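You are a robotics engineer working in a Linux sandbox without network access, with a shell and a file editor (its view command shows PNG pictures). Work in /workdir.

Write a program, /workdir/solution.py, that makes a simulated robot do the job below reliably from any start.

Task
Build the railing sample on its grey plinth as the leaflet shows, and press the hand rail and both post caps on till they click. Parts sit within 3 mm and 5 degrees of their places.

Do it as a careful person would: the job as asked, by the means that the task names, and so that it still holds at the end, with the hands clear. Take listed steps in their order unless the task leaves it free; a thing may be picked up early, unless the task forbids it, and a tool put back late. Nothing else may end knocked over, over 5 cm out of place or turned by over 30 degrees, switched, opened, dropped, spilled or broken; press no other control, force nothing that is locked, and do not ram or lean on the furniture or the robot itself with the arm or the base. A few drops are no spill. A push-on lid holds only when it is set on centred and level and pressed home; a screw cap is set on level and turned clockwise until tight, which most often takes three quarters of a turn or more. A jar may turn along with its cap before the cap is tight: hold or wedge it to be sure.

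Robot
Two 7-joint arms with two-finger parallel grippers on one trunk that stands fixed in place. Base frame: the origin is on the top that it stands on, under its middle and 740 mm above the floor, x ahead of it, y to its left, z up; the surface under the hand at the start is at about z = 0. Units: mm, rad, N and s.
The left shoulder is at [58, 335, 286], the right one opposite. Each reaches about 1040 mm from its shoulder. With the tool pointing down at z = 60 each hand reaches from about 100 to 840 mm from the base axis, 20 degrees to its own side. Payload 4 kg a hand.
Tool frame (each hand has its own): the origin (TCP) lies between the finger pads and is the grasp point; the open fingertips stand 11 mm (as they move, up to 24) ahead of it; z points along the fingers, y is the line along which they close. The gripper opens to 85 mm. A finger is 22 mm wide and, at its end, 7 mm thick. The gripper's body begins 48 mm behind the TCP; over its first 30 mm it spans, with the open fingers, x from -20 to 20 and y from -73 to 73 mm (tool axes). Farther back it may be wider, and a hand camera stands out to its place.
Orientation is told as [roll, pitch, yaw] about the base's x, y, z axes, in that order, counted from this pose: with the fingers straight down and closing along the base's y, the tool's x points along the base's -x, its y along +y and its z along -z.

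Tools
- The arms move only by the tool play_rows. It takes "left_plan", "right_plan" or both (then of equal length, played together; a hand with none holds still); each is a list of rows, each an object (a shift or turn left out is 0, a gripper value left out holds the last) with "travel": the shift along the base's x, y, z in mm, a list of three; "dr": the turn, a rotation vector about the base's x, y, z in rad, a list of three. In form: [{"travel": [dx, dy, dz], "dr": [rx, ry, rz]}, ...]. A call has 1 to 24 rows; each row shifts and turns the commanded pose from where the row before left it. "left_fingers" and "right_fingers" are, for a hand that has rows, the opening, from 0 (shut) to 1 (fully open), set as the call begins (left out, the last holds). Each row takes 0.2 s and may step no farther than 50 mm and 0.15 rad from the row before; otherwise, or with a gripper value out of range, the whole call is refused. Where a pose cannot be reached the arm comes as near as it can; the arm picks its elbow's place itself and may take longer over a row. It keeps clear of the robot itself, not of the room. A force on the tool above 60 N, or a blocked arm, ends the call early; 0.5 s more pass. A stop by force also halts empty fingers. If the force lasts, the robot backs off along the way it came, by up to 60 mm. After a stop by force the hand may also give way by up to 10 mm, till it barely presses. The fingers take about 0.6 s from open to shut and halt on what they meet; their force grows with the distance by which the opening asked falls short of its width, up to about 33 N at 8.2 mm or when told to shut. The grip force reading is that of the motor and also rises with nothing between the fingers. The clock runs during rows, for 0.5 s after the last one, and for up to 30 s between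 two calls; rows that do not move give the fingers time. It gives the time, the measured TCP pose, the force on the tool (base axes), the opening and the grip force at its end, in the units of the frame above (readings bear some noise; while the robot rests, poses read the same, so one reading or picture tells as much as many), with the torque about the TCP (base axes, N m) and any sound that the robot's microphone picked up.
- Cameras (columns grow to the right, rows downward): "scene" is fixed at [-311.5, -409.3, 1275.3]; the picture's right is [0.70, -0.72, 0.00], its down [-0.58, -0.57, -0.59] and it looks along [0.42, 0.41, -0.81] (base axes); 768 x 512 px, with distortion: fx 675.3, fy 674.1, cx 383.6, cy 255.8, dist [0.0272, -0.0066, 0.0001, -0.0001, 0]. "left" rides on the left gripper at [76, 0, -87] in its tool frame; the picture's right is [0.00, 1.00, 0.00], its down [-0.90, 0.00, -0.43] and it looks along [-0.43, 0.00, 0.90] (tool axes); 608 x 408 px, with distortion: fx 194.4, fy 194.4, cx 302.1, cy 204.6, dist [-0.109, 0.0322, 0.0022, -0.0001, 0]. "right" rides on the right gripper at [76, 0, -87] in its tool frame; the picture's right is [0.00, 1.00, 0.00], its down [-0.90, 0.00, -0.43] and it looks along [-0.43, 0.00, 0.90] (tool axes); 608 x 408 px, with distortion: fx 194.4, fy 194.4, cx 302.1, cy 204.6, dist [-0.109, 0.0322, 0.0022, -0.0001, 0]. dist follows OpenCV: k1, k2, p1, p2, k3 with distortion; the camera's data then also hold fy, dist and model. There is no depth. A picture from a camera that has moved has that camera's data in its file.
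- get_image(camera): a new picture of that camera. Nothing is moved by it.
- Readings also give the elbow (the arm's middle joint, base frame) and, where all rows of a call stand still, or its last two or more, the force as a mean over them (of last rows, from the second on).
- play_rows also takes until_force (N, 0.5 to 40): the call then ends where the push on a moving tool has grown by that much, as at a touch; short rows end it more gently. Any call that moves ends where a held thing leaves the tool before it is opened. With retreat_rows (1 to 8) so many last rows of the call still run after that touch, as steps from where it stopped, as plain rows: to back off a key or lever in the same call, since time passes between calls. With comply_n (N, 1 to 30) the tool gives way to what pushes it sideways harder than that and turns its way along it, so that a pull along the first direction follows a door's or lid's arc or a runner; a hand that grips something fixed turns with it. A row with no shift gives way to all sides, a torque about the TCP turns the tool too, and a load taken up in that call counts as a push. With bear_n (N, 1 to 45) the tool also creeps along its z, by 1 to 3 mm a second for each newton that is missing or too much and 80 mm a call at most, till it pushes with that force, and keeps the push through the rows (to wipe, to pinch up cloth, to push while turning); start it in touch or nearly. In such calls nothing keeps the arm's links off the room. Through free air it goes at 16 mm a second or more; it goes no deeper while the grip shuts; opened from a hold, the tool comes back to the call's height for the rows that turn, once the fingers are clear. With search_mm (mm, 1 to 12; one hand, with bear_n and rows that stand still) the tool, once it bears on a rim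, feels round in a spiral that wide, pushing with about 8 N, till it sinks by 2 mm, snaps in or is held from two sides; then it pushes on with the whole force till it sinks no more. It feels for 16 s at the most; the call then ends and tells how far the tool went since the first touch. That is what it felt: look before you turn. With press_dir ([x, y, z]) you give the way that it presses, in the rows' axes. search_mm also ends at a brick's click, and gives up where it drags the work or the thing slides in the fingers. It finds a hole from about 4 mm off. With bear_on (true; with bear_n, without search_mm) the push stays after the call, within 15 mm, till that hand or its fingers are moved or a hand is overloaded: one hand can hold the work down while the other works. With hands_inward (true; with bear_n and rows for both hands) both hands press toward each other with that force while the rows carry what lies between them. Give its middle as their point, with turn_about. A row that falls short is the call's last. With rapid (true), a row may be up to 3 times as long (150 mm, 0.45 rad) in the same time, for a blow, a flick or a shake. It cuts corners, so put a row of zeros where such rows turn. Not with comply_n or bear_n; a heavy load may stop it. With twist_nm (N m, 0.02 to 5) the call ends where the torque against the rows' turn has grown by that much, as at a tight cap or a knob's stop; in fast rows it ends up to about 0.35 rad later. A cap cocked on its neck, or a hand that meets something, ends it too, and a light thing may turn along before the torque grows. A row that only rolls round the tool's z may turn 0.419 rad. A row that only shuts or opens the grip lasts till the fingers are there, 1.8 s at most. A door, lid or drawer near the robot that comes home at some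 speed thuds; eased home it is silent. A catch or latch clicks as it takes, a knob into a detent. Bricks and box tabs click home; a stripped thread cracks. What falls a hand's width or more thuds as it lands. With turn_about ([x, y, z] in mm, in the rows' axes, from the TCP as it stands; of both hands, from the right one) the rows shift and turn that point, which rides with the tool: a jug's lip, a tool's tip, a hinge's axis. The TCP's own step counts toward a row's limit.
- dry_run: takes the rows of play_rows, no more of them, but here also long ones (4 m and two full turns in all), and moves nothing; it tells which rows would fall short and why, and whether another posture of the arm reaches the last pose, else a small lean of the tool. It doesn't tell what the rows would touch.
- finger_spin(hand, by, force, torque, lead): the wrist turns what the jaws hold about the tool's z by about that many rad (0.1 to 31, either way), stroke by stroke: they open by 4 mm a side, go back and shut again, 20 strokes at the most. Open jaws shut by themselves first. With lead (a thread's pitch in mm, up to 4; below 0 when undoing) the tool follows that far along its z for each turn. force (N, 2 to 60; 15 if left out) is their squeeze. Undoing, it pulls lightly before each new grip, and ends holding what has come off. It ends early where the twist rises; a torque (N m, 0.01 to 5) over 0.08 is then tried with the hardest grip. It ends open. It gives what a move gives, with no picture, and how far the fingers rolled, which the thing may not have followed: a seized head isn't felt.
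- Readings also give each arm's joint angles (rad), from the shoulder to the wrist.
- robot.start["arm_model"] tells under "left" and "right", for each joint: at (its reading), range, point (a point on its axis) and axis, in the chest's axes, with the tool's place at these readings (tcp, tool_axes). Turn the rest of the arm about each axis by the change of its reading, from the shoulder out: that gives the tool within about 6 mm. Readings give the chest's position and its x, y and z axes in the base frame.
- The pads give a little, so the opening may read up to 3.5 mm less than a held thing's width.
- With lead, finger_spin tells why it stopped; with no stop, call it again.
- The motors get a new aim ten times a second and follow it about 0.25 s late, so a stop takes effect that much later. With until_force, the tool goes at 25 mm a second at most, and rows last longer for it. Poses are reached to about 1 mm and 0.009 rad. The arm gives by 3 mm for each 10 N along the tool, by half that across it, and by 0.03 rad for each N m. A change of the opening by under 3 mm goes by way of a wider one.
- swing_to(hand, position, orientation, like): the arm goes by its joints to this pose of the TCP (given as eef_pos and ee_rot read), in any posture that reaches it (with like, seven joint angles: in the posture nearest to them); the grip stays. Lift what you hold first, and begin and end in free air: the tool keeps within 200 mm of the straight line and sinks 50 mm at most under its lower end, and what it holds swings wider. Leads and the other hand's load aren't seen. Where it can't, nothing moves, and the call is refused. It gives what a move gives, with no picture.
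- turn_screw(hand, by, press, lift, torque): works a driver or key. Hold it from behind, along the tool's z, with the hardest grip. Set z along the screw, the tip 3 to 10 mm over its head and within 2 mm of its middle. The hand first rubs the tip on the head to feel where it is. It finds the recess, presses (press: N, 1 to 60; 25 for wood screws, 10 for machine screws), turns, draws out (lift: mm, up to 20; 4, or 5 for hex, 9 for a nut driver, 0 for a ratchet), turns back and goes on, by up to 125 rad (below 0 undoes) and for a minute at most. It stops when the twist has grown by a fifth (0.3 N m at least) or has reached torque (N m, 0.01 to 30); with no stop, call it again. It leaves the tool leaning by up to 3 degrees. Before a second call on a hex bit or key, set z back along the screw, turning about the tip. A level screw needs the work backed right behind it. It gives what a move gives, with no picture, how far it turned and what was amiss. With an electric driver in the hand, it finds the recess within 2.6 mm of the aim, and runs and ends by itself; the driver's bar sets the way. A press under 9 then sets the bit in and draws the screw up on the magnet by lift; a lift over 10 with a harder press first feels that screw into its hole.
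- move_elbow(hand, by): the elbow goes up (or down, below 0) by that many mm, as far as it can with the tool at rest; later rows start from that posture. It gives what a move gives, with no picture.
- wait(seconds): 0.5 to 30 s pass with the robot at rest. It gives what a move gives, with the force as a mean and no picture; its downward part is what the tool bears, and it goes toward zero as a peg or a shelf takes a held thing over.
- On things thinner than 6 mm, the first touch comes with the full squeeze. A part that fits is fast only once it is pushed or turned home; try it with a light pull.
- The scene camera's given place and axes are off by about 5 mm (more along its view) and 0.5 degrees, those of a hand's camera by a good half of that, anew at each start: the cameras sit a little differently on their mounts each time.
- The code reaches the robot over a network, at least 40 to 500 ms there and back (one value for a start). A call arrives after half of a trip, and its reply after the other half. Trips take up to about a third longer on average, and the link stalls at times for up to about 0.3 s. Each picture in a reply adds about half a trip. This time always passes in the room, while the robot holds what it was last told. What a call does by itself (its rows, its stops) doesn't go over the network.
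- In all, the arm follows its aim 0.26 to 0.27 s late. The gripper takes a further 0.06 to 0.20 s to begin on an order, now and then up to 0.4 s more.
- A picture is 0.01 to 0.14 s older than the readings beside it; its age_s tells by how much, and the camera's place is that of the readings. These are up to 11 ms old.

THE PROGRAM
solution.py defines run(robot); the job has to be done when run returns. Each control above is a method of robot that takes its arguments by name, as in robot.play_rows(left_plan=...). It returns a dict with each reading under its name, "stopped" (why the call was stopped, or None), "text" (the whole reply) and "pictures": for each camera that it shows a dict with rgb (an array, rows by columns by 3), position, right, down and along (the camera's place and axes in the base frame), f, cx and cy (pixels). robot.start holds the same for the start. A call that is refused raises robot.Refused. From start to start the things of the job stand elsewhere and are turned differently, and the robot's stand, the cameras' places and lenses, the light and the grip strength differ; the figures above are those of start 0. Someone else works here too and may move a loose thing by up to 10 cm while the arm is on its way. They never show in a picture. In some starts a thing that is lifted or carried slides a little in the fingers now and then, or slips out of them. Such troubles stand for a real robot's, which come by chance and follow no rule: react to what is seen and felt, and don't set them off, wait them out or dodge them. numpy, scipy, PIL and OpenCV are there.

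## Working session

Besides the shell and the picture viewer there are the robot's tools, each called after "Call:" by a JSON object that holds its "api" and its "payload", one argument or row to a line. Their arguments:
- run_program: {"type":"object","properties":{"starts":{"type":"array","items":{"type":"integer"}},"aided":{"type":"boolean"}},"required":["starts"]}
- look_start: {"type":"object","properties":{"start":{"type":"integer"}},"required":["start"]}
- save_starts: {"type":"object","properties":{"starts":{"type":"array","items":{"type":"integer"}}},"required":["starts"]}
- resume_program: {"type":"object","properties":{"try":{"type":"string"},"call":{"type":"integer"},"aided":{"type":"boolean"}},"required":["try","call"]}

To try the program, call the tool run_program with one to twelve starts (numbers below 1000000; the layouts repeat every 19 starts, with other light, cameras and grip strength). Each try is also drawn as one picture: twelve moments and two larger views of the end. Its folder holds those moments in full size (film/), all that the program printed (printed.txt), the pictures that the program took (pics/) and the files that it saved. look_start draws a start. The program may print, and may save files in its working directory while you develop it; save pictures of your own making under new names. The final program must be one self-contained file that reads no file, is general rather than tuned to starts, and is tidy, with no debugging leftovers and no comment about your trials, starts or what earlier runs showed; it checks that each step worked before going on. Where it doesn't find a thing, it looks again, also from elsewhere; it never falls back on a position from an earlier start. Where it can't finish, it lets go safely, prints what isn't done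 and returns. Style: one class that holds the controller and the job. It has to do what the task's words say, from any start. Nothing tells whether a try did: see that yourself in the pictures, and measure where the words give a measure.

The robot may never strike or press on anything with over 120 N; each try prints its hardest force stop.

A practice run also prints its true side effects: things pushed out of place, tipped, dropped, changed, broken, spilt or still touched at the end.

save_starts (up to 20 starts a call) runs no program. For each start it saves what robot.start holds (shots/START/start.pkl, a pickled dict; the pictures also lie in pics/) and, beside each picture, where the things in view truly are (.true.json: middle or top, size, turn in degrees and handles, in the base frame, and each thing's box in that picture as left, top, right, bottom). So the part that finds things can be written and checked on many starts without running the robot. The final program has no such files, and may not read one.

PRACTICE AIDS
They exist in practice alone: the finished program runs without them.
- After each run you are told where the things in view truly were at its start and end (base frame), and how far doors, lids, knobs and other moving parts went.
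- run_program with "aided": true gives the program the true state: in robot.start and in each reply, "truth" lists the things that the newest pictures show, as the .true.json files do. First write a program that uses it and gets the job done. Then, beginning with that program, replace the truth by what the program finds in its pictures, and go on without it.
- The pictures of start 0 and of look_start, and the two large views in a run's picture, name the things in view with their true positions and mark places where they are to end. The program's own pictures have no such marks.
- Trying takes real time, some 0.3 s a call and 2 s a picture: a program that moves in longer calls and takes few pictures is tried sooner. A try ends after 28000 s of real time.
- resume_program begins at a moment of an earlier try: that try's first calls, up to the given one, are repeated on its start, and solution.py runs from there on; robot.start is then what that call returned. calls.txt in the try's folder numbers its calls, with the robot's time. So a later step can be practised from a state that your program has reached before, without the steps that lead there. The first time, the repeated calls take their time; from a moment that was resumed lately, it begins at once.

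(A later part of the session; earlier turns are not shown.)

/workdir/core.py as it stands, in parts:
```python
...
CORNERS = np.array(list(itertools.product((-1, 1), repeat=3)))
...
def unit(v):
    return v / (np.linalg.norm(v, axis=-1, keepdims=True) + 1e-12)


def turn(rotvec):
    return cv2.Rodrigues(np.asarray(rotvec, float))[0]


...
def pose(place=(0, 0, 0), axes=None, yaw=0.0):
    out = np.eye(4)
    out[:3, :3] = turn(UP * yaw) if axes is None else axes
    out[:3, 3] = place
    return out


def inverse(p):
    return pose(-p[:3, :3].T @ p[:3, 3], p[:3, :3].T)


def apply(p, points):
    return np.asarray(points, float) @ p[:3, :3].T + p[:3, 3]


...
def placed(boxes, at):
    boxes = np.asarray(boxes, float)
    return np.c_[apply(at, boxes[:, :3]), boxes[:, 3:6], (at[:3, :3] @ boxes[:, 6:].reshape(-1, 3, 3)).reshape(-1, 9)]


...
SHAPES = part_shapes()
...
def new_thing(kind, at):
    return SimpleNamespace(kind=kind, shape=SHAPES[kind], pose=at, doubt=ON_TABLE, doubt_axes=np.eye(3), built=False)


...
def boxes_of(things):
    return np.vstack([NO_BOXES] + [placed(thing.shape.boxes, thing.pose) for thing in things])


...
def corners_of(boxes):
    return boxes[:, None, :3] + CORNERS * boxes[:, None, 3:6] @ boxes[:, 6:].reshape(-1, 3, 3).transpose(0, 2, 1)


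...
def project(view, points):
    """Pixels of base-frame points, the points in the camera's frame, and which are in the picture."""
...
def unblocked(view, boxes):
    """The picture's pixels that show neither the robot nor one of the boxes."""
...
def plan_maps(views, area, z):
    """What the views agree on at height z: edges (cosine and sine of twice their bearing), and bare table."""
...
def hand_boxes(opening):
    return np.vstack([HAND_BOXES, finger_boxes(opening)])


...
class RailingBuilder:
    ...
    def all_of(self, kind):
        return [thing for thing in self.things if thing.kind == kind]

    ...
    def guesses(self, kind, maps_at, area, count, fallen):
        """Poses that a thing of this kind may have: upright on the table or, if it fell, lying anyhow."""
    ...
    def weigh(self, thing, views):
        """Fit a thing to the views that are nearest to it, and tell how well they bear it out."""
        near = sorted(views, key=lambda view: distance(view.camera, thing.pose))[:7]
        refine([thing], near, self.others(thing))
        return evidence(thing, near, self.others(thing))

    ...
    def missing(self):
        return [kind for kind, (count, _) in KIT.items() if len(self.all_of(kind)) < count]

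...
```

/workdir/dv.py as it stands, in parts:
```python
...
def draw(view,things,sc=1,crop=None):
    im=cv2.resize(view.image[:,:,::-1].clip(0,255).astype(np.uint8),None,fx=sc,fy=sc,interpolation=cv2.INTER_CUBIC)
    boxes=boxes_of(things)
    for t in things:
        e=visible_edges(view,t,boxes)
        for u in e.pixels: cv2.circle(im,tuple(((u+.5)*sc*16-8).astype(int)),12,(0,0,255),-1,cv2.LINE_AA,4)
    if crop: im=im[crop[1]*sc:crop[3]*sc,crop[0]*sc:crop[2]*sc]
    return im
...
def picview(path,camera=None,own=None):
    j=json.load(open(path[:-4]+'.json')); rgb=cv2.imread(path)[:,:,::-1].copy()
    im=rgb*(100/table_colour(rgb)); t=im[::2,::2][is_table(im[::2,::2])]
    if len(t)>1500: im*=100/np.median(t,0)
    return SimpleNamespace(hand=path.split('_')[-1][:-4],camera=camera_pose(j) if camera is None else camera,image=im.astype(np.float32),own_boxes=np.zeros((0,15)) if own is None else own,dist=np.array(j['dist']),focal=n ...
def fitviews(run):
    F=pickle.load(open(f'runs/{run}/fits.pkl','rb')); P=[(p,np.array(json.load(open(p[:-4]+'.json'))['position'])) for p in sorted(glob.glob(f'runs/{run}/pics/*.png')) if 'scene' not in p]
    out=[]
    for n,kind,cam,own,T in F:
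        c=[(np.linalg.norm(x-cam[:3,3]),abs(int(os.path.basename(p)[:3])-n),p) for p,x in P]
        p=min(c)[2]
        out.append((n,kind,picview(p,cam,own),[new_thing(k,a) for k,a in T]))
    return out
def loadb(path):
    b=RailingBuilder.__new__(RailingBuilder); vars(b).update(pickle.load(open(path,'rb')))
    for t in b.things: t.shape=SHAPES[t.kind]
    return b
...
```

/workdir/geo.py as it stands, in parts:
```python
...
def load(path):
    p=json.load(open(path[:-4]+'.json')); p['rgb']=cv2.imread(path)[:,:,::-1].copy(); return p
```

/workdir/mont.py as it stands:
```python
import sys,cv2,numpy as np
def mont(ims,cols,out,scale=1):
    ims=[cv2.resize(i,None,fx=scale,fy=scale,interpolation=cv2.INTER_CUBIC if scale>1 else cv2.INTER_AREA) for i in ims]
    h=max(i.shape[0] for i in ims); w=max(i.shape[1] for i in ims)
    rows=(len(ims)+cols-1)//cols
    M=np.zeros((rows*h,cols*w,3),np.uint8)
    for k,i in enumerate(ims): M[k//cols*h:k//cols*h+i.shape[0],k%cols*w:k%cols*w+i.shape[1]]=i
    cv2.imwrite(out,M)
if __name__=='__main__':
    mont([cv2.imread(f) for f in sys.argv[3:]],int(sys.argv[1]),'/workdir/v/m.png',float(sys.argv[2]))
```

Call:
{"api": "run_program", "payload": {
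  "starts": [0]
}}

```text
start 0: the program ran to its end; ended at 34 s after 11 calls; force stops 0; side effects: none; picture: runs/016_start0/film.png
truly, at the start (base frame, mm): post skirt middle [182.0, 308.0, 9.0], turned 42.0 degrees; post sleeve middle [165.0, 90.0, 95.0], turned 176.0 degrees; foot block middle [115.0, 452.0, 12.0], turned 115.0 degrees; amber post light middle [69.0, -123.0, 21.0], turned 148.0 degrees; post skirt middle [473.0, 229.0, 9.0], turned -13.0 degrees; post sleeve middle [358.0, -250.0, 95.0], turned -148.0 degrees; foot block middle [121.0, 147.0, 12.0], turned 117.0 degrees; amber post light middle [22.0, 100.0, 21.0], turned 137.0 degrees; thick bottom rail middle [330.0, 470.0, 14.0], turned 2.0 degrees; silver top rail middle [342.0, 552.0, 9.0], turned 0.0 degrees; black baluster middle [215.0, -47.0, 71.0], turned -103.0 degrees; black baluster middle [251.0, -55.0, 71.0], turned -103.0 degrees; black baluster middle [286.0, -63.0, 71.0], turned -103.0 degrees; black baluster middle [321.0, -71.0, 71.0], turned -103.0 degrees; black baluster middle [356.0, -79.0, 71.0], turned -103.0 degrees; black baluster middle [391.0, -88.0, 71.0], turned -103.0 degrees
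truly, at the end (base frame, mm): post skirt middle [182.0, 308.0, 9.0], turned 42.0 degrees; post sleeve middle [165.0, 90.0, 95.0], turned 176.0 degrees; foot block middle [115.0, 452.0, 12.0], turned 115.0 degrees; amber post light middle [69.0, -123.0, 21.0], turned 148.0 degrees; post skirt middle [473.0, 229.0, 9.0], turned -13.0 degrees; foot block middle [121.0, 147.0, 12.0], turned 117.0 degrees; amber post light middle [22.0, 100.0, 21.0], turned 137.0 degrees; thick bottom rail middle [330.0, 470.0, 14.0], turned 2.0 degrees; silver top rail middle [342.0, 552.0, 9.0], turned 0.0 degrees; black baluster middle [215.0, -47.0, 71.0], turned -103.0 degrees; black baluster middle [251.0, -55.0, 71.0], turned -103.0 degrees; black baluster middle [286.0, -63.0, 71.0], turned -103.0 degrees; black baluster middle [321.0, -71.0, 71.0], turned -103.0 degrees; black baluster middle [356.0, -79.0, 71.0], turned -103.0 degrees; black baluster middle [391.0, -88.0, 71.0], turned -103.0 degrees; black baluster middle [426.0, -96.0, 71.0], turned -103.0 degrees
None
[ 0.          0.12444215  0.          1.6505241   0.          1.36662641
 -1.57159265]
[0.64254303 0.3318725  0.         1.34297771 1.10553592 0.94714678
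 1.76658012]
[ 0.00000000e+00  1.24442146e-01  0.00000000e+00  1.65052410e+00
  0.00000000e+00  1.36662641e+00 -1.59265359e-03]
[0.         0.12444215 0.         1.6505241  0.         1.36662641
 1.05840735]
{'stopped': None, 'text': 'left hand would fall short: row 2, 3 (row 2: joint 4 at its end (1 is at the shoulder); short by 53.0 mm and 0.0 rad; no clear posture reaches the last pose from here)', 'left hand would fall short': 'row 2, 3 (row 2: joint 4 at its end (1 is at the shoulder); short by 53.0 mm and 0.0 rad; no clear posture reaches the last pose from here)'}
{'stopped': None, 'text': 'every row is in reach', 'every row is in reach': ''}
```

```bash
cd /workdir && cat > t13.py <<'EOF'
from dv import *
out=pickle.load(open('runs/016_start0/hand.pkl','rb'))
ims=[]
for v,tool in out:
    sc=3
    im=cv2.resize((v.image[:,:,::-1]*1.3).clip(0,255).astype(np.uint8),None,fx=sc,fy=sc,interpolation=cv2.INTER_CUBIC)
    C=corners_of(placed(hand_boxes(85),tool))
    for c in C:
        u=project(v,c)[0]
        for i in range(8):
            for j in range(i):
                if np.abs(CORNERS[i]-CORNERS[j]).sum()==2: cv2.line(im,tuple(((u[i]+.5)*sc).astype(int)),tuple(((u[j]+.5)*sc).astype(int)),(0,0,255),1,cv2.LINE_AA)
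    ims.append(im[50*sc:400*sc,200*sc:420*sc][::-1,::-1].copy())
    print(apply(inverse(tool),v.camera[:3,3]))
mont(ims,3,'v/m.png',0.9)
EOF
python t13.py
```

```text
[-231.53   -0.98 -156.38]
[  -0.62  231.21 -156.44]
[ 200.33  113.94 -158.03]
```

View /workdir/v/m.png

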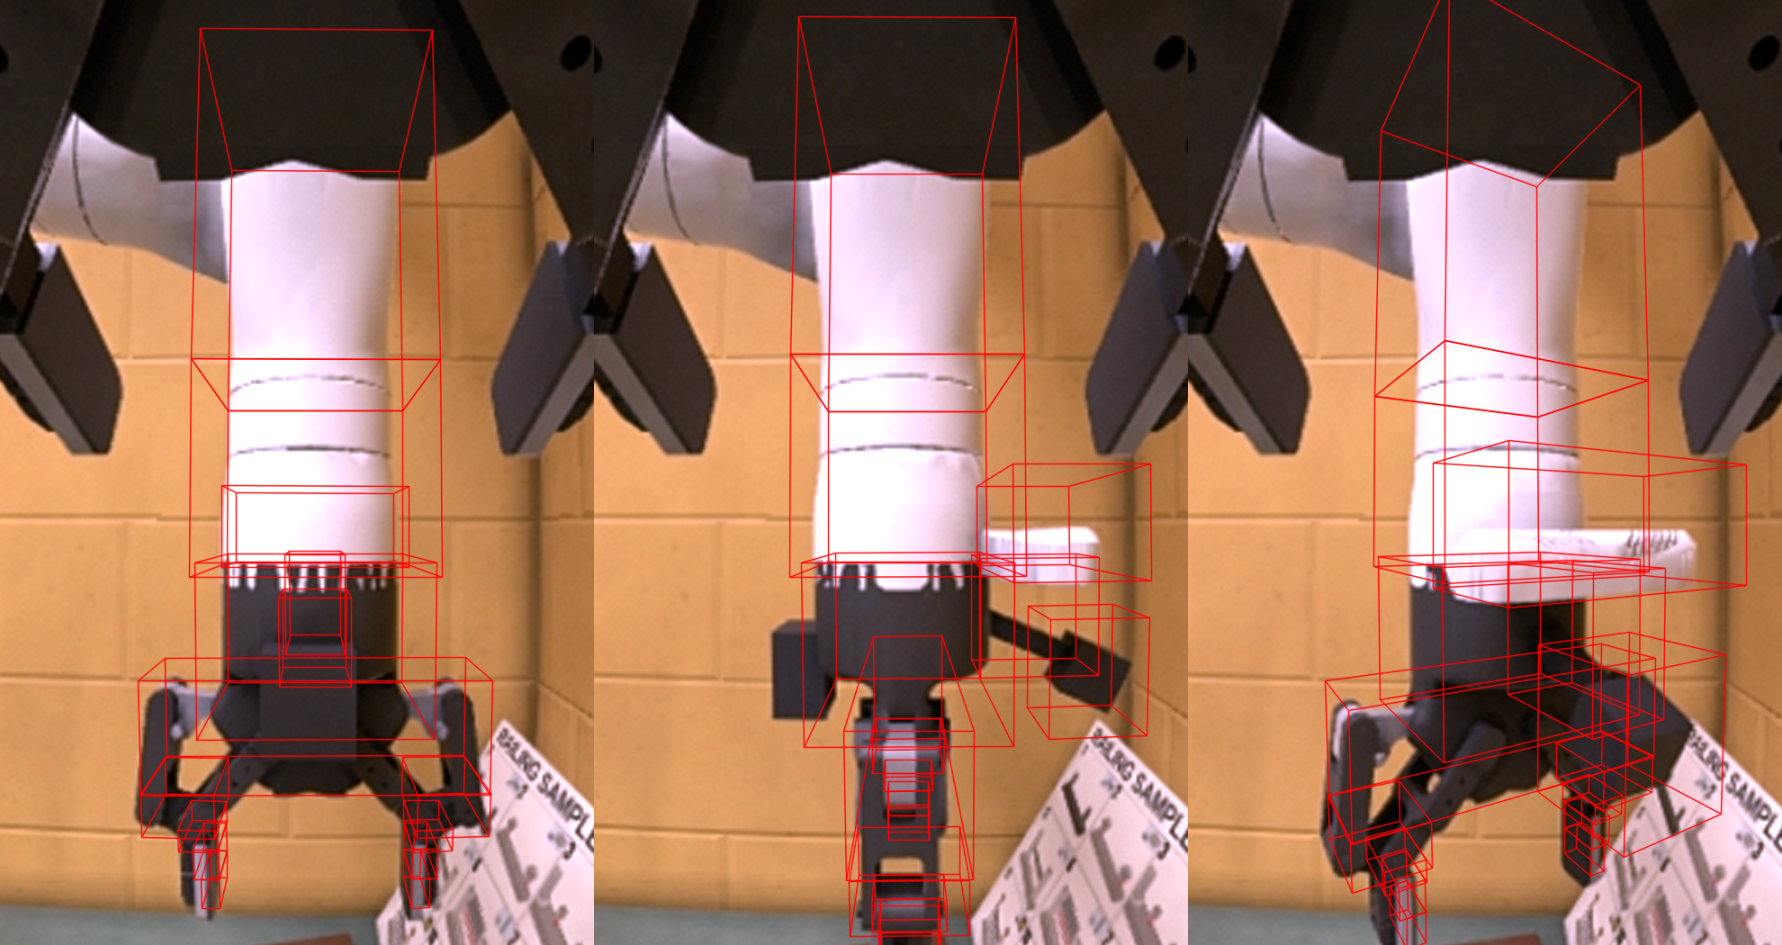

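```bash
cd /workdir && sed -n '/PICK #219/,/LOOK #236/p' runs/015_start10/log.txt | cut -c1-260 | head -30; sed -n '/PICK #288/,/LOOK #306/p' runs/015_start2/log.txt | cut -c1-260 | head -30; ls runs/015_start2/look* runs/015_start10/look*
```

```text
PICK #219 baluster left (383.1 -185.1 8.0) pitch 0.0 open 30 30 to (387.2 77.2 56.5) cost 0.5 cpu 60
  #220 425s  l fingers=30 > (387.9 169.2 146.5) F(0.4 0.8 -0.2) w 30.3 
  #221 428s sw l  > (433.5 186.0 280.1) F(-0.3 0.5 0.0) w 30.3 
  #222 431s sw l  > (383.0 -185.1 192.0) F(-0.2 0.7 -0.4) w 30.3 
  #223 432s  l d=(-0.0 0.0 -20.0) > (383.3 -185.3 171.7) F(0.8 0.5 0.5) w 30.3 
  #224 fit baluster (-0.0 0.8 0.0)(-0.0 -0.0 0.0) sup 0.82 gaps 0.00 seen 30
  #225 433s  l d=(-0.6 0.4 -6.0) > (382.5 -184.2 165.2) F(-0.4 1.1 -0.7) w 30.3 
  #226 435s  l uf=5 d=(0.0 0.0 -29.2) > (382.3 -184.8 135.6) F(-0.1 -0.6 0.3) w 30.3 
  #227 437s  l fingers=0 > (382.3 -184.7 135.7) F(-0.6 0.2 0.2) w 14.0 
  #228 fit baluster (0.5 -0.2 1.5)(-0.3 -0.7 0.0) sup 0.79 gaps 0.00 seen 40
  #229 438s  l uf=15 d=(0.0 0.0 14.0) > (382.9 -185.2 149.7) F(-0.3 -0.4 0.0) w 14.0 
  #230 445s  l d=(103.7 207.8 -8.8) > (486.6 23.6 139.2) F(0.0 -0.1 1.1) w 14.0 
  #231 448s  l d=(-99.2 53.9 82.5) > (387.1 76.2 224.2) F(0.2 0.5 -0.4) w 13.8 
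  #232 fit baluster (-1.5 0.0 2.3)(-0.1 -0.6 -0.0) sup 0.64 gaps 0.00 seen 35
SLID #232 baluster (-2.0 0.3 0.9)(0.2 0.1 -0.0)
  #232 fit plinth (0.4 0.0 0.3)(-0.0 0.0 -0.2) sup 0.76 gaps 0.00 seen 164
  #232 fit bottom rail (0.1 -0.4 0.0)(0.0 -0.0 0.1) sup 0.87 gaps 0.00 seen 32
  #233 450s  l d=(-0.0 2.3 -13.6) > (388.1 78.4 217.5) F(-1.3 0.6 11.9) w 13.8 
TROUBLE #233 the left arm was held up on its way at (388.1 78.4 217.5)
  #234 454s  l d=(97.5 -130.9 -76.6) > (483.5 78.7 181.0) F(0.5 0.0 0.7) w 0.1 the held thing left the tool; the commanded pose is now the measured one
  #235 455s  l fingers=19 > (483.7 78.8 181.4) F(-1.0 -0.3 -0.6) w 18.7 
  #235 455s  l fingers=19 > (483.7 78.8 181.4) F(-1.0 -0.3 -0.6) w 18.7 
  #236 457s  l d=(0.2 0.1 40.4) > (482.7 78.7 223.0) F(-0.2 0.1 -0.5) w 18.7 
LOOK #236 [[388.0, 78.0], [484.0, 77.0]]
PICK #288 baluster right (307.4 -291.3 8.0) pitch 0.0 open 30 30 to (386.1 99.2 56.9) cost 0.6 cpu 79
  #289 577s  r fingers=30 > (385.4 63.4 244.7) F(0.2 0.1 0.4) w 30.3 
  #290 579s sw r  > (394.8 -112.3 280.4) F(0.6 0.2 0.3) w 30.3 
  #291 581s sw r  > (307.3 -291.9 191.5) F(-0.1 0.1 -0.8) w 30.3 
  #292 582s  r d=(0.0 0.0 -20.0) > (308.1 -292.7 171.9) F(0.1 0.1 1.1) w 30.3 
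  #293 583s  r d=(-0.7 1.4 -0.2) > (307.2 -290.4 171.5) F(0.0 0.1 0.5) w 30.3 
  #294 584s  r d=(0.2 -0.9 0.2) > (307.6 -290.6 171.6) F(0.0 0.0 0.0) w 30.3 
  #295 fit baluster (-1.0 1.7 -0.0)(-0.0 -0.0 0.0) sup 0.80 gaps 0.00 seen 30
  #296 585s  r d=(-1.7 -0.9 -6.0) > (305.0 -291.6 166.0) F(-0.5 0.9 0.0) w 30.3 
  #297 586s  r d=(0.7 -0.7 -0.3) > (305.8 -292.2 164.5) F(0.2 0.0 -0.5) w 30.3 
  #298 587s  r d=(-0.1 -0.1 1.2) > (305.6 -292.2 165.9) F(-1.3 -0.2 -0.5) w 30.3 
  #299 589s  r uf=5 d=(0.0 0.0 -29.2) > (306.3 -292.5 137.0) F(-0.1 -0.4 -0.8) w 30.3 
  #300 590s  r fingers=0 > (306.3 -292.4 137.2) F(-0.5 -0.2 0.6) w 13.7 
  #301 fit baluster (-0.0 0.0 0.5)(-0.1 -0.2 0.0) sup 0.71 gaps 0.00 seen 41
  #302 592s  r uf=15 d=(0.0 0.0 14.0) > (305.7 -292.6 150.5) F(-0.4 -0.5 0.1) w 13.7 
  #303 598s  r d=(-28.3 235.5 -7.3) > (276.9 -57.2 144.0) F(-0.5 0.2 -0.7) w 13.7 
  #304 601s  r d=(108.3 155.8 82.9) > (307.2 46.9 188.0) F(-0.4 0.1 0.4) w 0.1 the held thing left the tool; the commanded pose is now the measured one
  #305 602s  r fingers=19 > (306.5 45.7 187.8) F(-0.3 -1.2 -0.4) w 19.1 
  #305 602s  r fingers=19 > (306.5 45.7 187.8) F(-0.3 -1.2 -0.4) w 19.1 
TROUBLE #305 the baluster slipped out of the fingers at (306.5 45.7 187.8)
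  #306 604s  r d=(-0.7 -1.2 39.8) > (305.3 44.4 228.1) F(-0.3 0.4 0.0) w 19.1 
LOOK #306 [[307.0, 48.0]]
runs/015_start10/look_244.pkl
runs/015_start10/look_260.pkl
runs/015_start10/look_286.pkl
runs/015_start2/look_314.pkl
runs/015_start2/look_333.pkl
runs/015_start2/look_355.pkl
```

```bash
cd /workdir && cat > t14.py <<'EOF'
from dv import *
run,n,ln=sys.argv[1:4]
b=loadb(f'runs/{run}/state_{n}.pkl'); views,area,things=pickle.load(open(f'runs/{run}/look_{ln}.pkl','rb'))
for v in views: v.image=v.image.astype(np.float32)
for t in things: t.shape=SHAPES[t.kind]
b.things=things
print(area,len(views))
for v in views: v.open=unblocked(v,boxes_of(things))
maps_at=functools.cache(lambda z: plan_maps(views,area,z))
kind=b.missing()[0]
T=[]
for g in b.guesses(kind,maps_at,area,4,True):
    t=new_thing(kind,g); p=b.weigh(t,views); T.append(t)
    print(g[:3,3],g[:3,2],t.pose[:3,3],{k:np.round(v,2) for k,v in vars(p).items()})
mont([draw(v,T[:4]) for v in views[:6]],3,'v/m.png',1)
EOF
python t14.py 015_start2 306 314
```

```text
(np.float64(137.20288527310214), np.float64(-122.33998659834162), np.int64(136), np.int64(136)) 4
[444.7  -57.84   6.77] [-0.  1.  0.] [441.89 -58.86   6.77] {'merit': np.float64(-0.04), 'seen': np.float64(39.36), 'support': np.float64(0.46), 'gaps': np.float64(0.76), 'colour': array([75.05, 70.24, 69.35])}
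[ 444.7  -110.34    6.77] [-0.  1.  0.] [ 443.39 -109.86    6.77] {'merit': np.float64(-0.29), 'seen': np.float64(30.93), 'support': np.float64(0.33), 'gaps': np.float64(0.93), 'colour': array([74.43, 70.94, 70.63])}
[444.7  -42.84   6.77] [-0.  1.  0.] [442.2  -40.99   6.77] {'merit': np.float64(-0.15), 'seen': np.float64(42.02), 'support': np.float64(0.39), 'gaps': np.float64(0.85), 'colour': array([71.9 , 67.67, 66.82])}
[444.7  -95.34   6.77] [-0.  1.  0.] [441.94 -95.45   6.77] {'merit': np.float64(0.01), 'seen': np.float64(32.56), 'support': np.float64(0.5), 'gaps': np.float64(0.75), 'colour': array([72.15, 67.52, 66.71])}
[321.85 -39.14  34.77] [1.   0.07 0.  ] [321.56 -41.68  34.77] {'merit': np.float64(0.05), 'seen': np.float64(35.84), 'support': np.float64(0.17), 'gaps': np.float64(0.0), 'colour': array([102.07,  83.18,  83.68])}
[462.56  -4.14  34.77] [-1.    0.07  0.  ] [462.39  -2.95  34.77] {'merit': np.float64(-0.01), 'seen': np.float64(80.46), 'support': np.float64(0.16), 'gaps': np.float64(0.08), 'colour': array([104.45,  86.94,  88.6 ])}
[321.85  -9.14  34.77] [1.   0.07 0.  ] [321.62  -9.21  34.77] {'merit': np.float64(-0.05), 'seen': np.float64(82.63), 'support': np.float64(0.12), 'gaps': np.float64(0.0), 'colour': array([115.42,  94.76,  97.24])}
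[447.56 135.86  34.77] [-1.    0.07  0.  ] [447.27 136.75  34.77] {'merit': np.float64(-0.02), 'seen': np.float64(61.29), 'support': np.float64(0.12), 'gaps': np.float64(0.0), 'colour': array([108.9 ,  89.39,  91.37])}
[ 450.39 -303.73    8.  ] [0. 0. 1.] [ 450.39 -303.73    8.  ] {'merit': np.float64(-1.38), 'seen': np.float64(0.0), 'support': np.float64(0.0), 'gaps': np.float64(0.0), 'colour': array([1., 1., 1.])}
[ 414.56 -300.23    8.  ] [0. 0. 1.] [ 414.56 -300.23    8.  ] {'merit': np.float64(-1.38), 'seen': np.float64(0.0), 'support': np.float64(0.0), 'gaps': np.float64(0.0), 'colour': array([1., 1., 1.])}
[ 378.73 -296.73    8.  ] [0. 0. 1.] [ 378.73 -296.73    8.  ] {'merit': np.float64(-1.38), 'seen': np.float64(0.0), 'support': np.float64(0.0), 'gaps': np.float64(0.0), 'colour': array([1., 1., 1.])}
[ 342.9  -293.23    8.  ] [0. 0. 1.] [ 342.9  -293.23    8.  ] {'merit': np.float64(-1.38), 'seen': np.float64(0.0), 'support': np.float64(0.0), 'gaps': np.float64(0.0), 'colour': array([1., 1., 1.])}
[ 307.07 -289.72    8.  ] [0. 0. 1.] [ 307.07 -289.72    8.  ] {'merit': np.float64(-1.38), 'seen': np.float64(0.0), 'support': np.float64(0.0), 'gaps': np.float64(0.0), 'colour': array([1., 1., 1.])}
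[ 271.24 -286.22    8.  ] [0. 0. 1.] [ 271.24 -286.22    8.  ] {'merit': np.float64(-1.38), 'seen': np.float64(0.0), 'support': np.float64(0.0), 'gaps': np.float64(0.0), 'colour': array([1., 1., 1.])}
[ 235.41 -282.72    8.  ] [0. 0. 1.] [ 235.41 -282.72    8.  ] {'merit': np.float64(-1.38), 'seen': np.float64(0.0), 'support': np.float64(0.0), 'gaps': np.float64(0.0), 'colour': array([1., 1., 1.])}
[386.1   99.23  56.93] [-0. -0.  1.] [385.97  99.42  56.93] {'merit': np.float64(-0.18), 'seen': np.float64(90.1), 'support': np.float64(0.24), 'gaps': np.float64(0.35), 'colour': array([124.83, 110.48, 114.44])}
[386.1   99.23  78.93] [-0. -0.  1.] [385.69  99.12  78.93] {'merit': np.float64(-0.16), 'seen': np.float64(124.32), 'support': np.float64(0.24), 'gaps': np.float64(0.32), 'colour': array([123.95, 109.33, 112.06])}
[386.2  130.03  56.93] [-0. -0.  1.] [386.07 130.01  56.93] {'merit': np.float64(-0.21), 'seen': np.float64(85.84), 'support': np.float64(0.22), 'gaps': np.float64(0.37), 'colour': array([121.15, 108.13, 113.34])}
[386.2  130.03  78.93] [-0. -0.  1.] [385.58 129.59  78.93] {'merit': np.float64(-0.17), 'seen': np.float64(112.96), 'support': np.float64(0.23), 'gaps': np.float64(0.34), 'colour': array([115.27, 102.86, 106.29])}
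[386.3  160.83  56.94] [-0. -0.  1.] [386.67 160.65  56.94] {'merit': np.float64(-0.17), 'seen': np.float64(82.24), 'support': np.float64(0.29), 'gaps': np.float64(0.3), 'colour': array([143.71, 127.13, 132.81])}
[386.3  160.83  78.94] [-0. -0.  1.] [385.87 159.92  78.94] {'merit': np.float64(-0.15), 'seen': np.float64(112.68), 'support': np.float64(0.32), 'gaps': np.float64(0.33), 'colour': array([142.89, 126.  , 130.59])}
```

View /workdir/v/m.png

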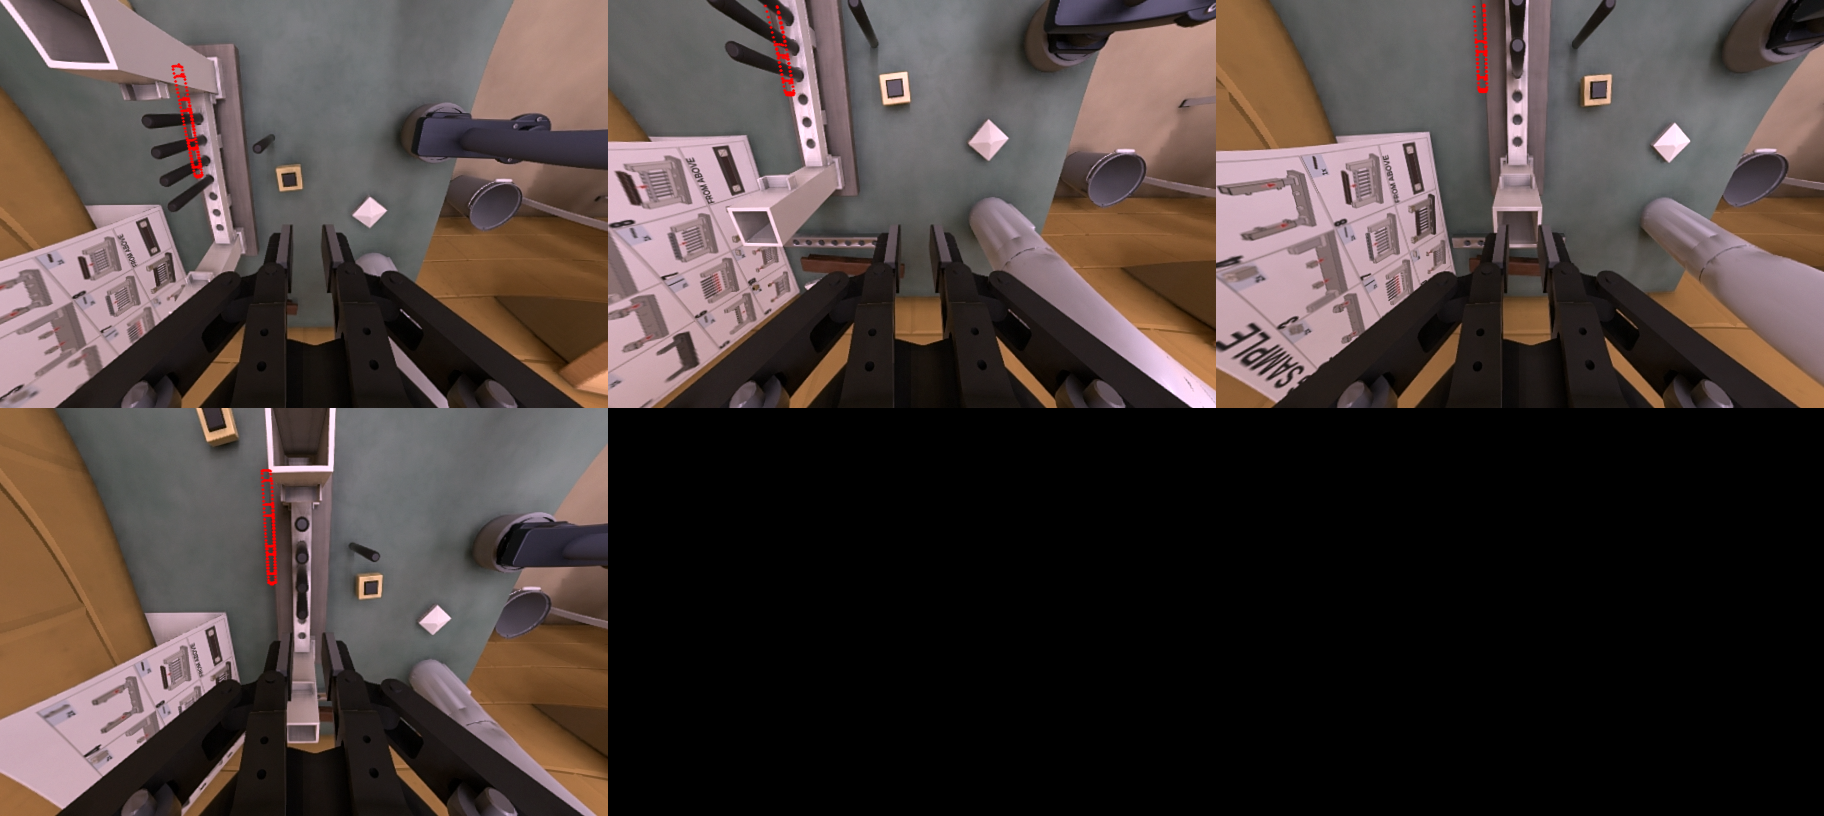

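```bash
cd /workdir && cat > t15.py <<'EOF'
from dv import *
ims=[]
for run,ns in (('015_start10',(228,232)),('015_start7',(216,220))):
    for n,kind,v,T in fitviews(run):
        if n in ns and kind=='baluster':
            ims.append(draw(v,T[:1],4,(240,150,370,330))); ims.append(draw(v,[],4,(240,150,370,330))*1)
mont([np.clip(i*1.8,0,255).astype(np.uint8) for i in ims],4,'v/m.png',0.9)
EOF
python t15.py
```

```text
(no output)
```

View /workdir/v/m.png

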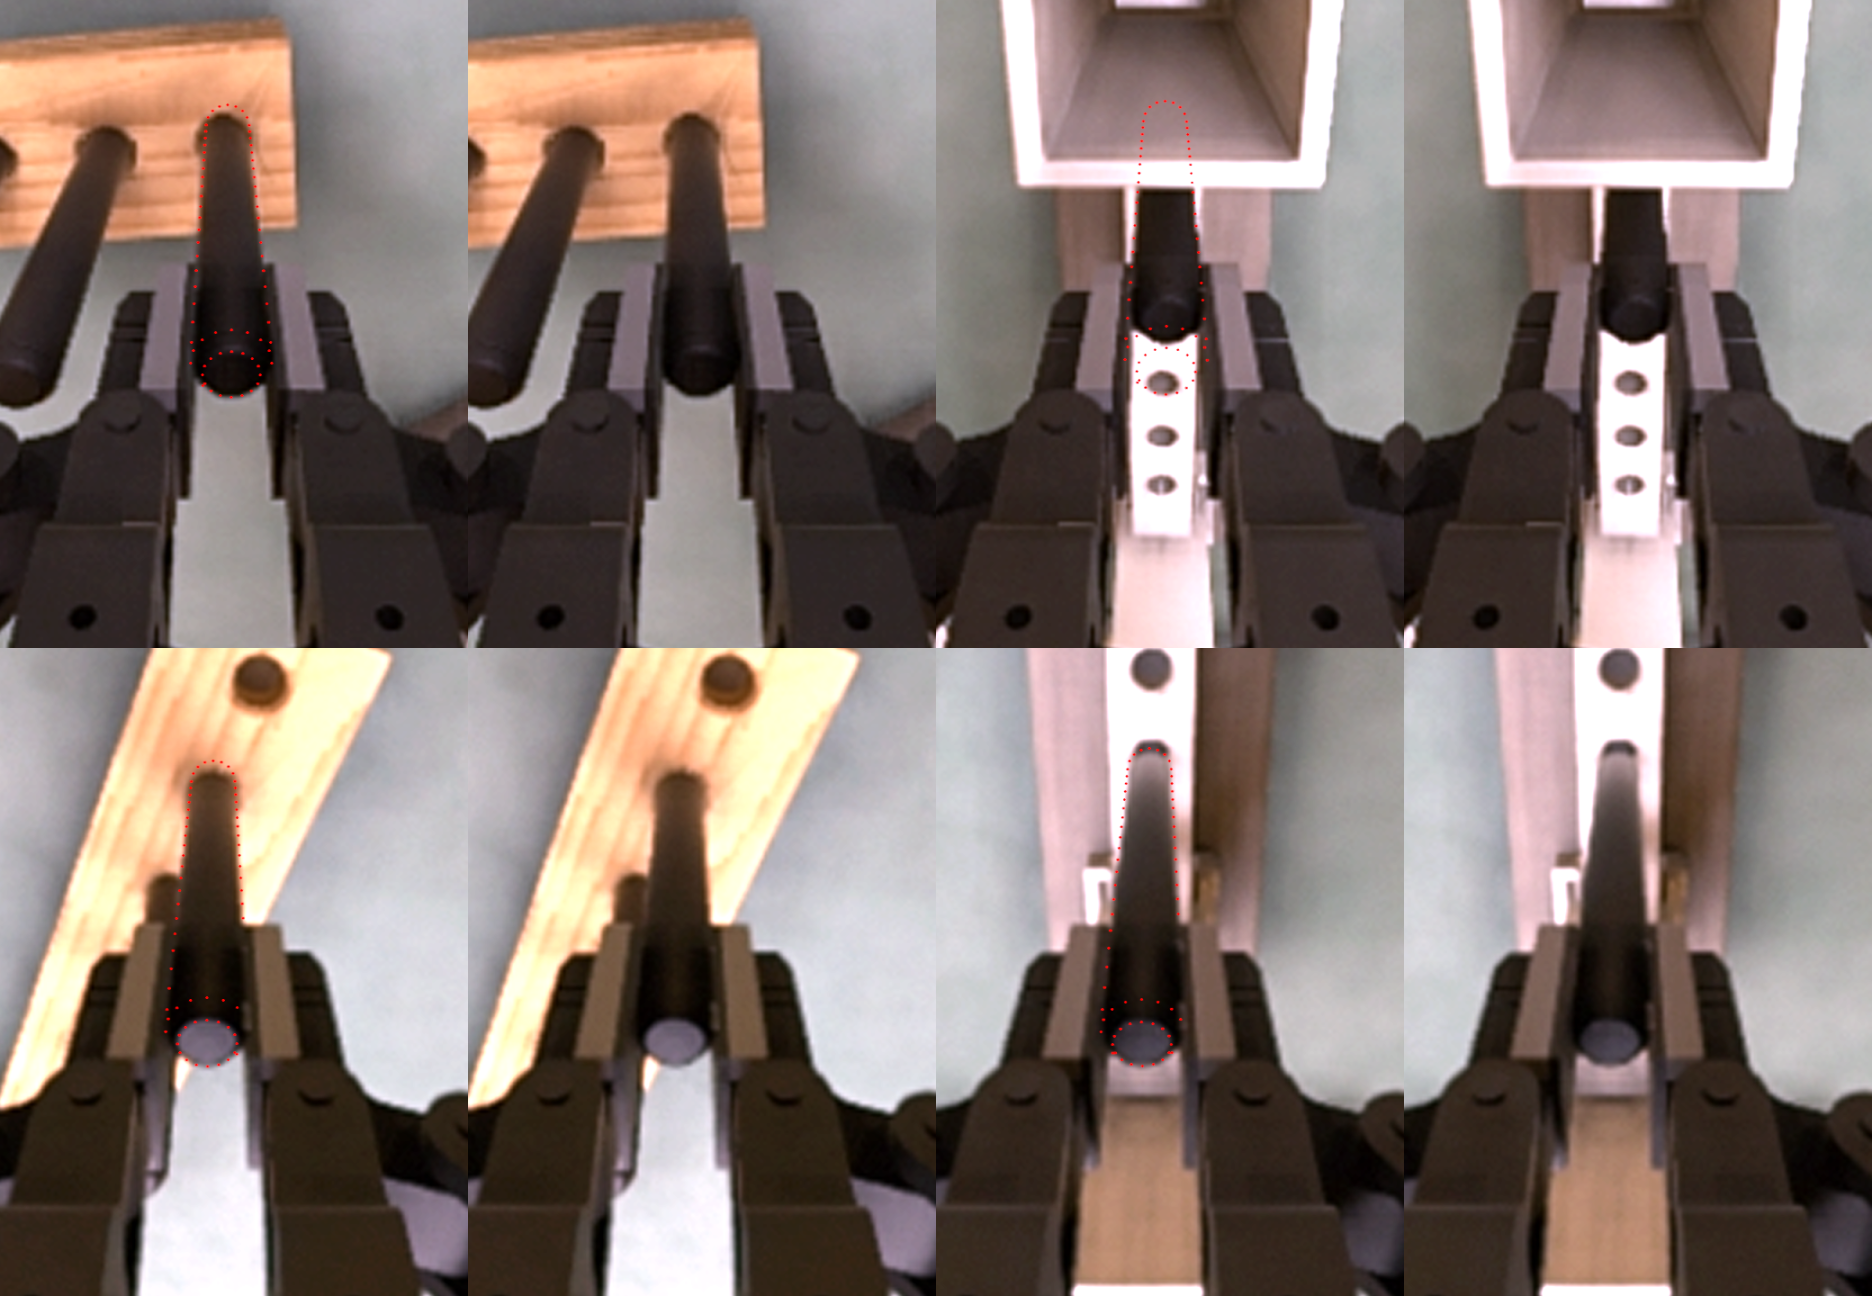

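```bash
cd /workdir && ls -lt v | head -40
```

```text
total 21856
-rw-r--r-- 1 agent agent 2673529 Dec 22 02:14 m.png
-rw-r--r-- 1 agent agent    1779 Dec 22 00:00 o1.txt
-rw-r--r-- 1 agent agent    1599 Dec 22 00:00 o2.txt
-rw-r--r-- 1 agent agent  344577 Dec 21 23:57 scene7.pkl
-rw-r--r-- 1 agent agent  343017 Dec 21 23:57 scene16.pkl
-rw-r--r-- 1 agent agent  344337 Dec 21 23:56 scene11.pkl
-rw-r--r-- 1 agent agent  342777 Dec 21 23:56 scene6.pkl
-rw-r--r-- 1 agent agent  342777 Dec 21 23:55 scene10.pkl
-rw-r--r-- 1 agent agent  344337 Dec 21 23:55 scene2.pkl
-rw-r--r-- 1 agent agent  343137 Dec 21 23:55 scene8.pkl
-rw-r--r-- 1 agent agent  342777 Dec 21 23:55 scene0.pkl
-rw-r--r-- 1 agent agent  391812 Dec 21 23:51 prof
-rw-r--r-- 1 agent agent 1197033 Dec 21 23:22 m2.png
-rw-r--r-- 1 agent agent 2266529 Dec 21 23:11 m3.png
-rw-r--r-- 1 agent agent 1603589 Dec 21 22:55 s4.png
-rw-r--r-- 1 agent agent 2203493 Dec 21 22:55 s3.png
-rw-r--r-- 1 agent agent 2146785 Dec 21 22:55 s2.png
-rw-r--r-- 1 agent agent 2145142 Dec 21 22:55 s1.png
-rw-r--r-- 1 agent agent 2153437 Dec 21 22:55 s0.png
-rw-r--r-- 1 agent agent 1717495 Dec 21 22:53 b.png
-rw-r--r-- 1 agent agent 1086368 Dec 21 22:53 a.png
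```

```bash
cd /workdir && cat > t16.py <<'EOF'
from dv import *
# rectify the leaflet from the best views of run 015_start10 / 2
best=[]
for run,st in (('015_start10',244),('015_start2',306),('015_start7',367),('015_start0',129)):
    f=sorted(glob.glob(f'runs/{run}/state_*.pkl'))[0]
    b=loadb(f); L=b.all_of('leaflet')[0].pose@pose((0,0,135),turn((0,-math.pi/3,0)))
    g=np.mgrid[150:-150:-0.3,210:-210:-0.3].transpose(1,2,0); P=apply(L,np.dstack([g,np.zeros(g.shape[:2])]))
    for p in sorted(glob.glob(f'runs/{run}/pics/*.png')):
        if 'scene' in p: continue
        j=json.load(open(p[:-4]+'.json')); c=apply(L,[-100,0,0]); d=c-np.array(j['position']); 
        if unit(d)@np.array(j['along'])>0.75 and -unit(d)@L[:3,2]>0.6: best.append((np.linalg.norm(d),p,P))
best.sort(key=lambda x:x[0])
ims=[]
for d,p,P in best[:4]:
    print(d,p); v=picview(p); u=project(v,P)[0].astype(np.float32)
    ims.append(cv2.remap(cv2.imread(p),u,None,cv2.INTER_CUBIC))
mont(ims,2,'v/m.png',0.65)
EOF
python t16.py; ls runs | head -20
```

```text
318.9156729285565 runs/015_start7/pics/193_right.png
323.3374766238347 runs/015_start7/pics/049_right.png
342.4524727792214 runs/015_start0/pics/155_left.png
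347.05992316415353 runs/015_start10/pics/306_left.png
002_start0
003_start3
004_start3
005_start22
005_start3
005_start41
006_start22
006_start3
007_start0
007_start10
007_start11
007_start16
007_start2
007_start6
007_start7
007_start8
008_start10
009_start0
009_start2
009_start6
```

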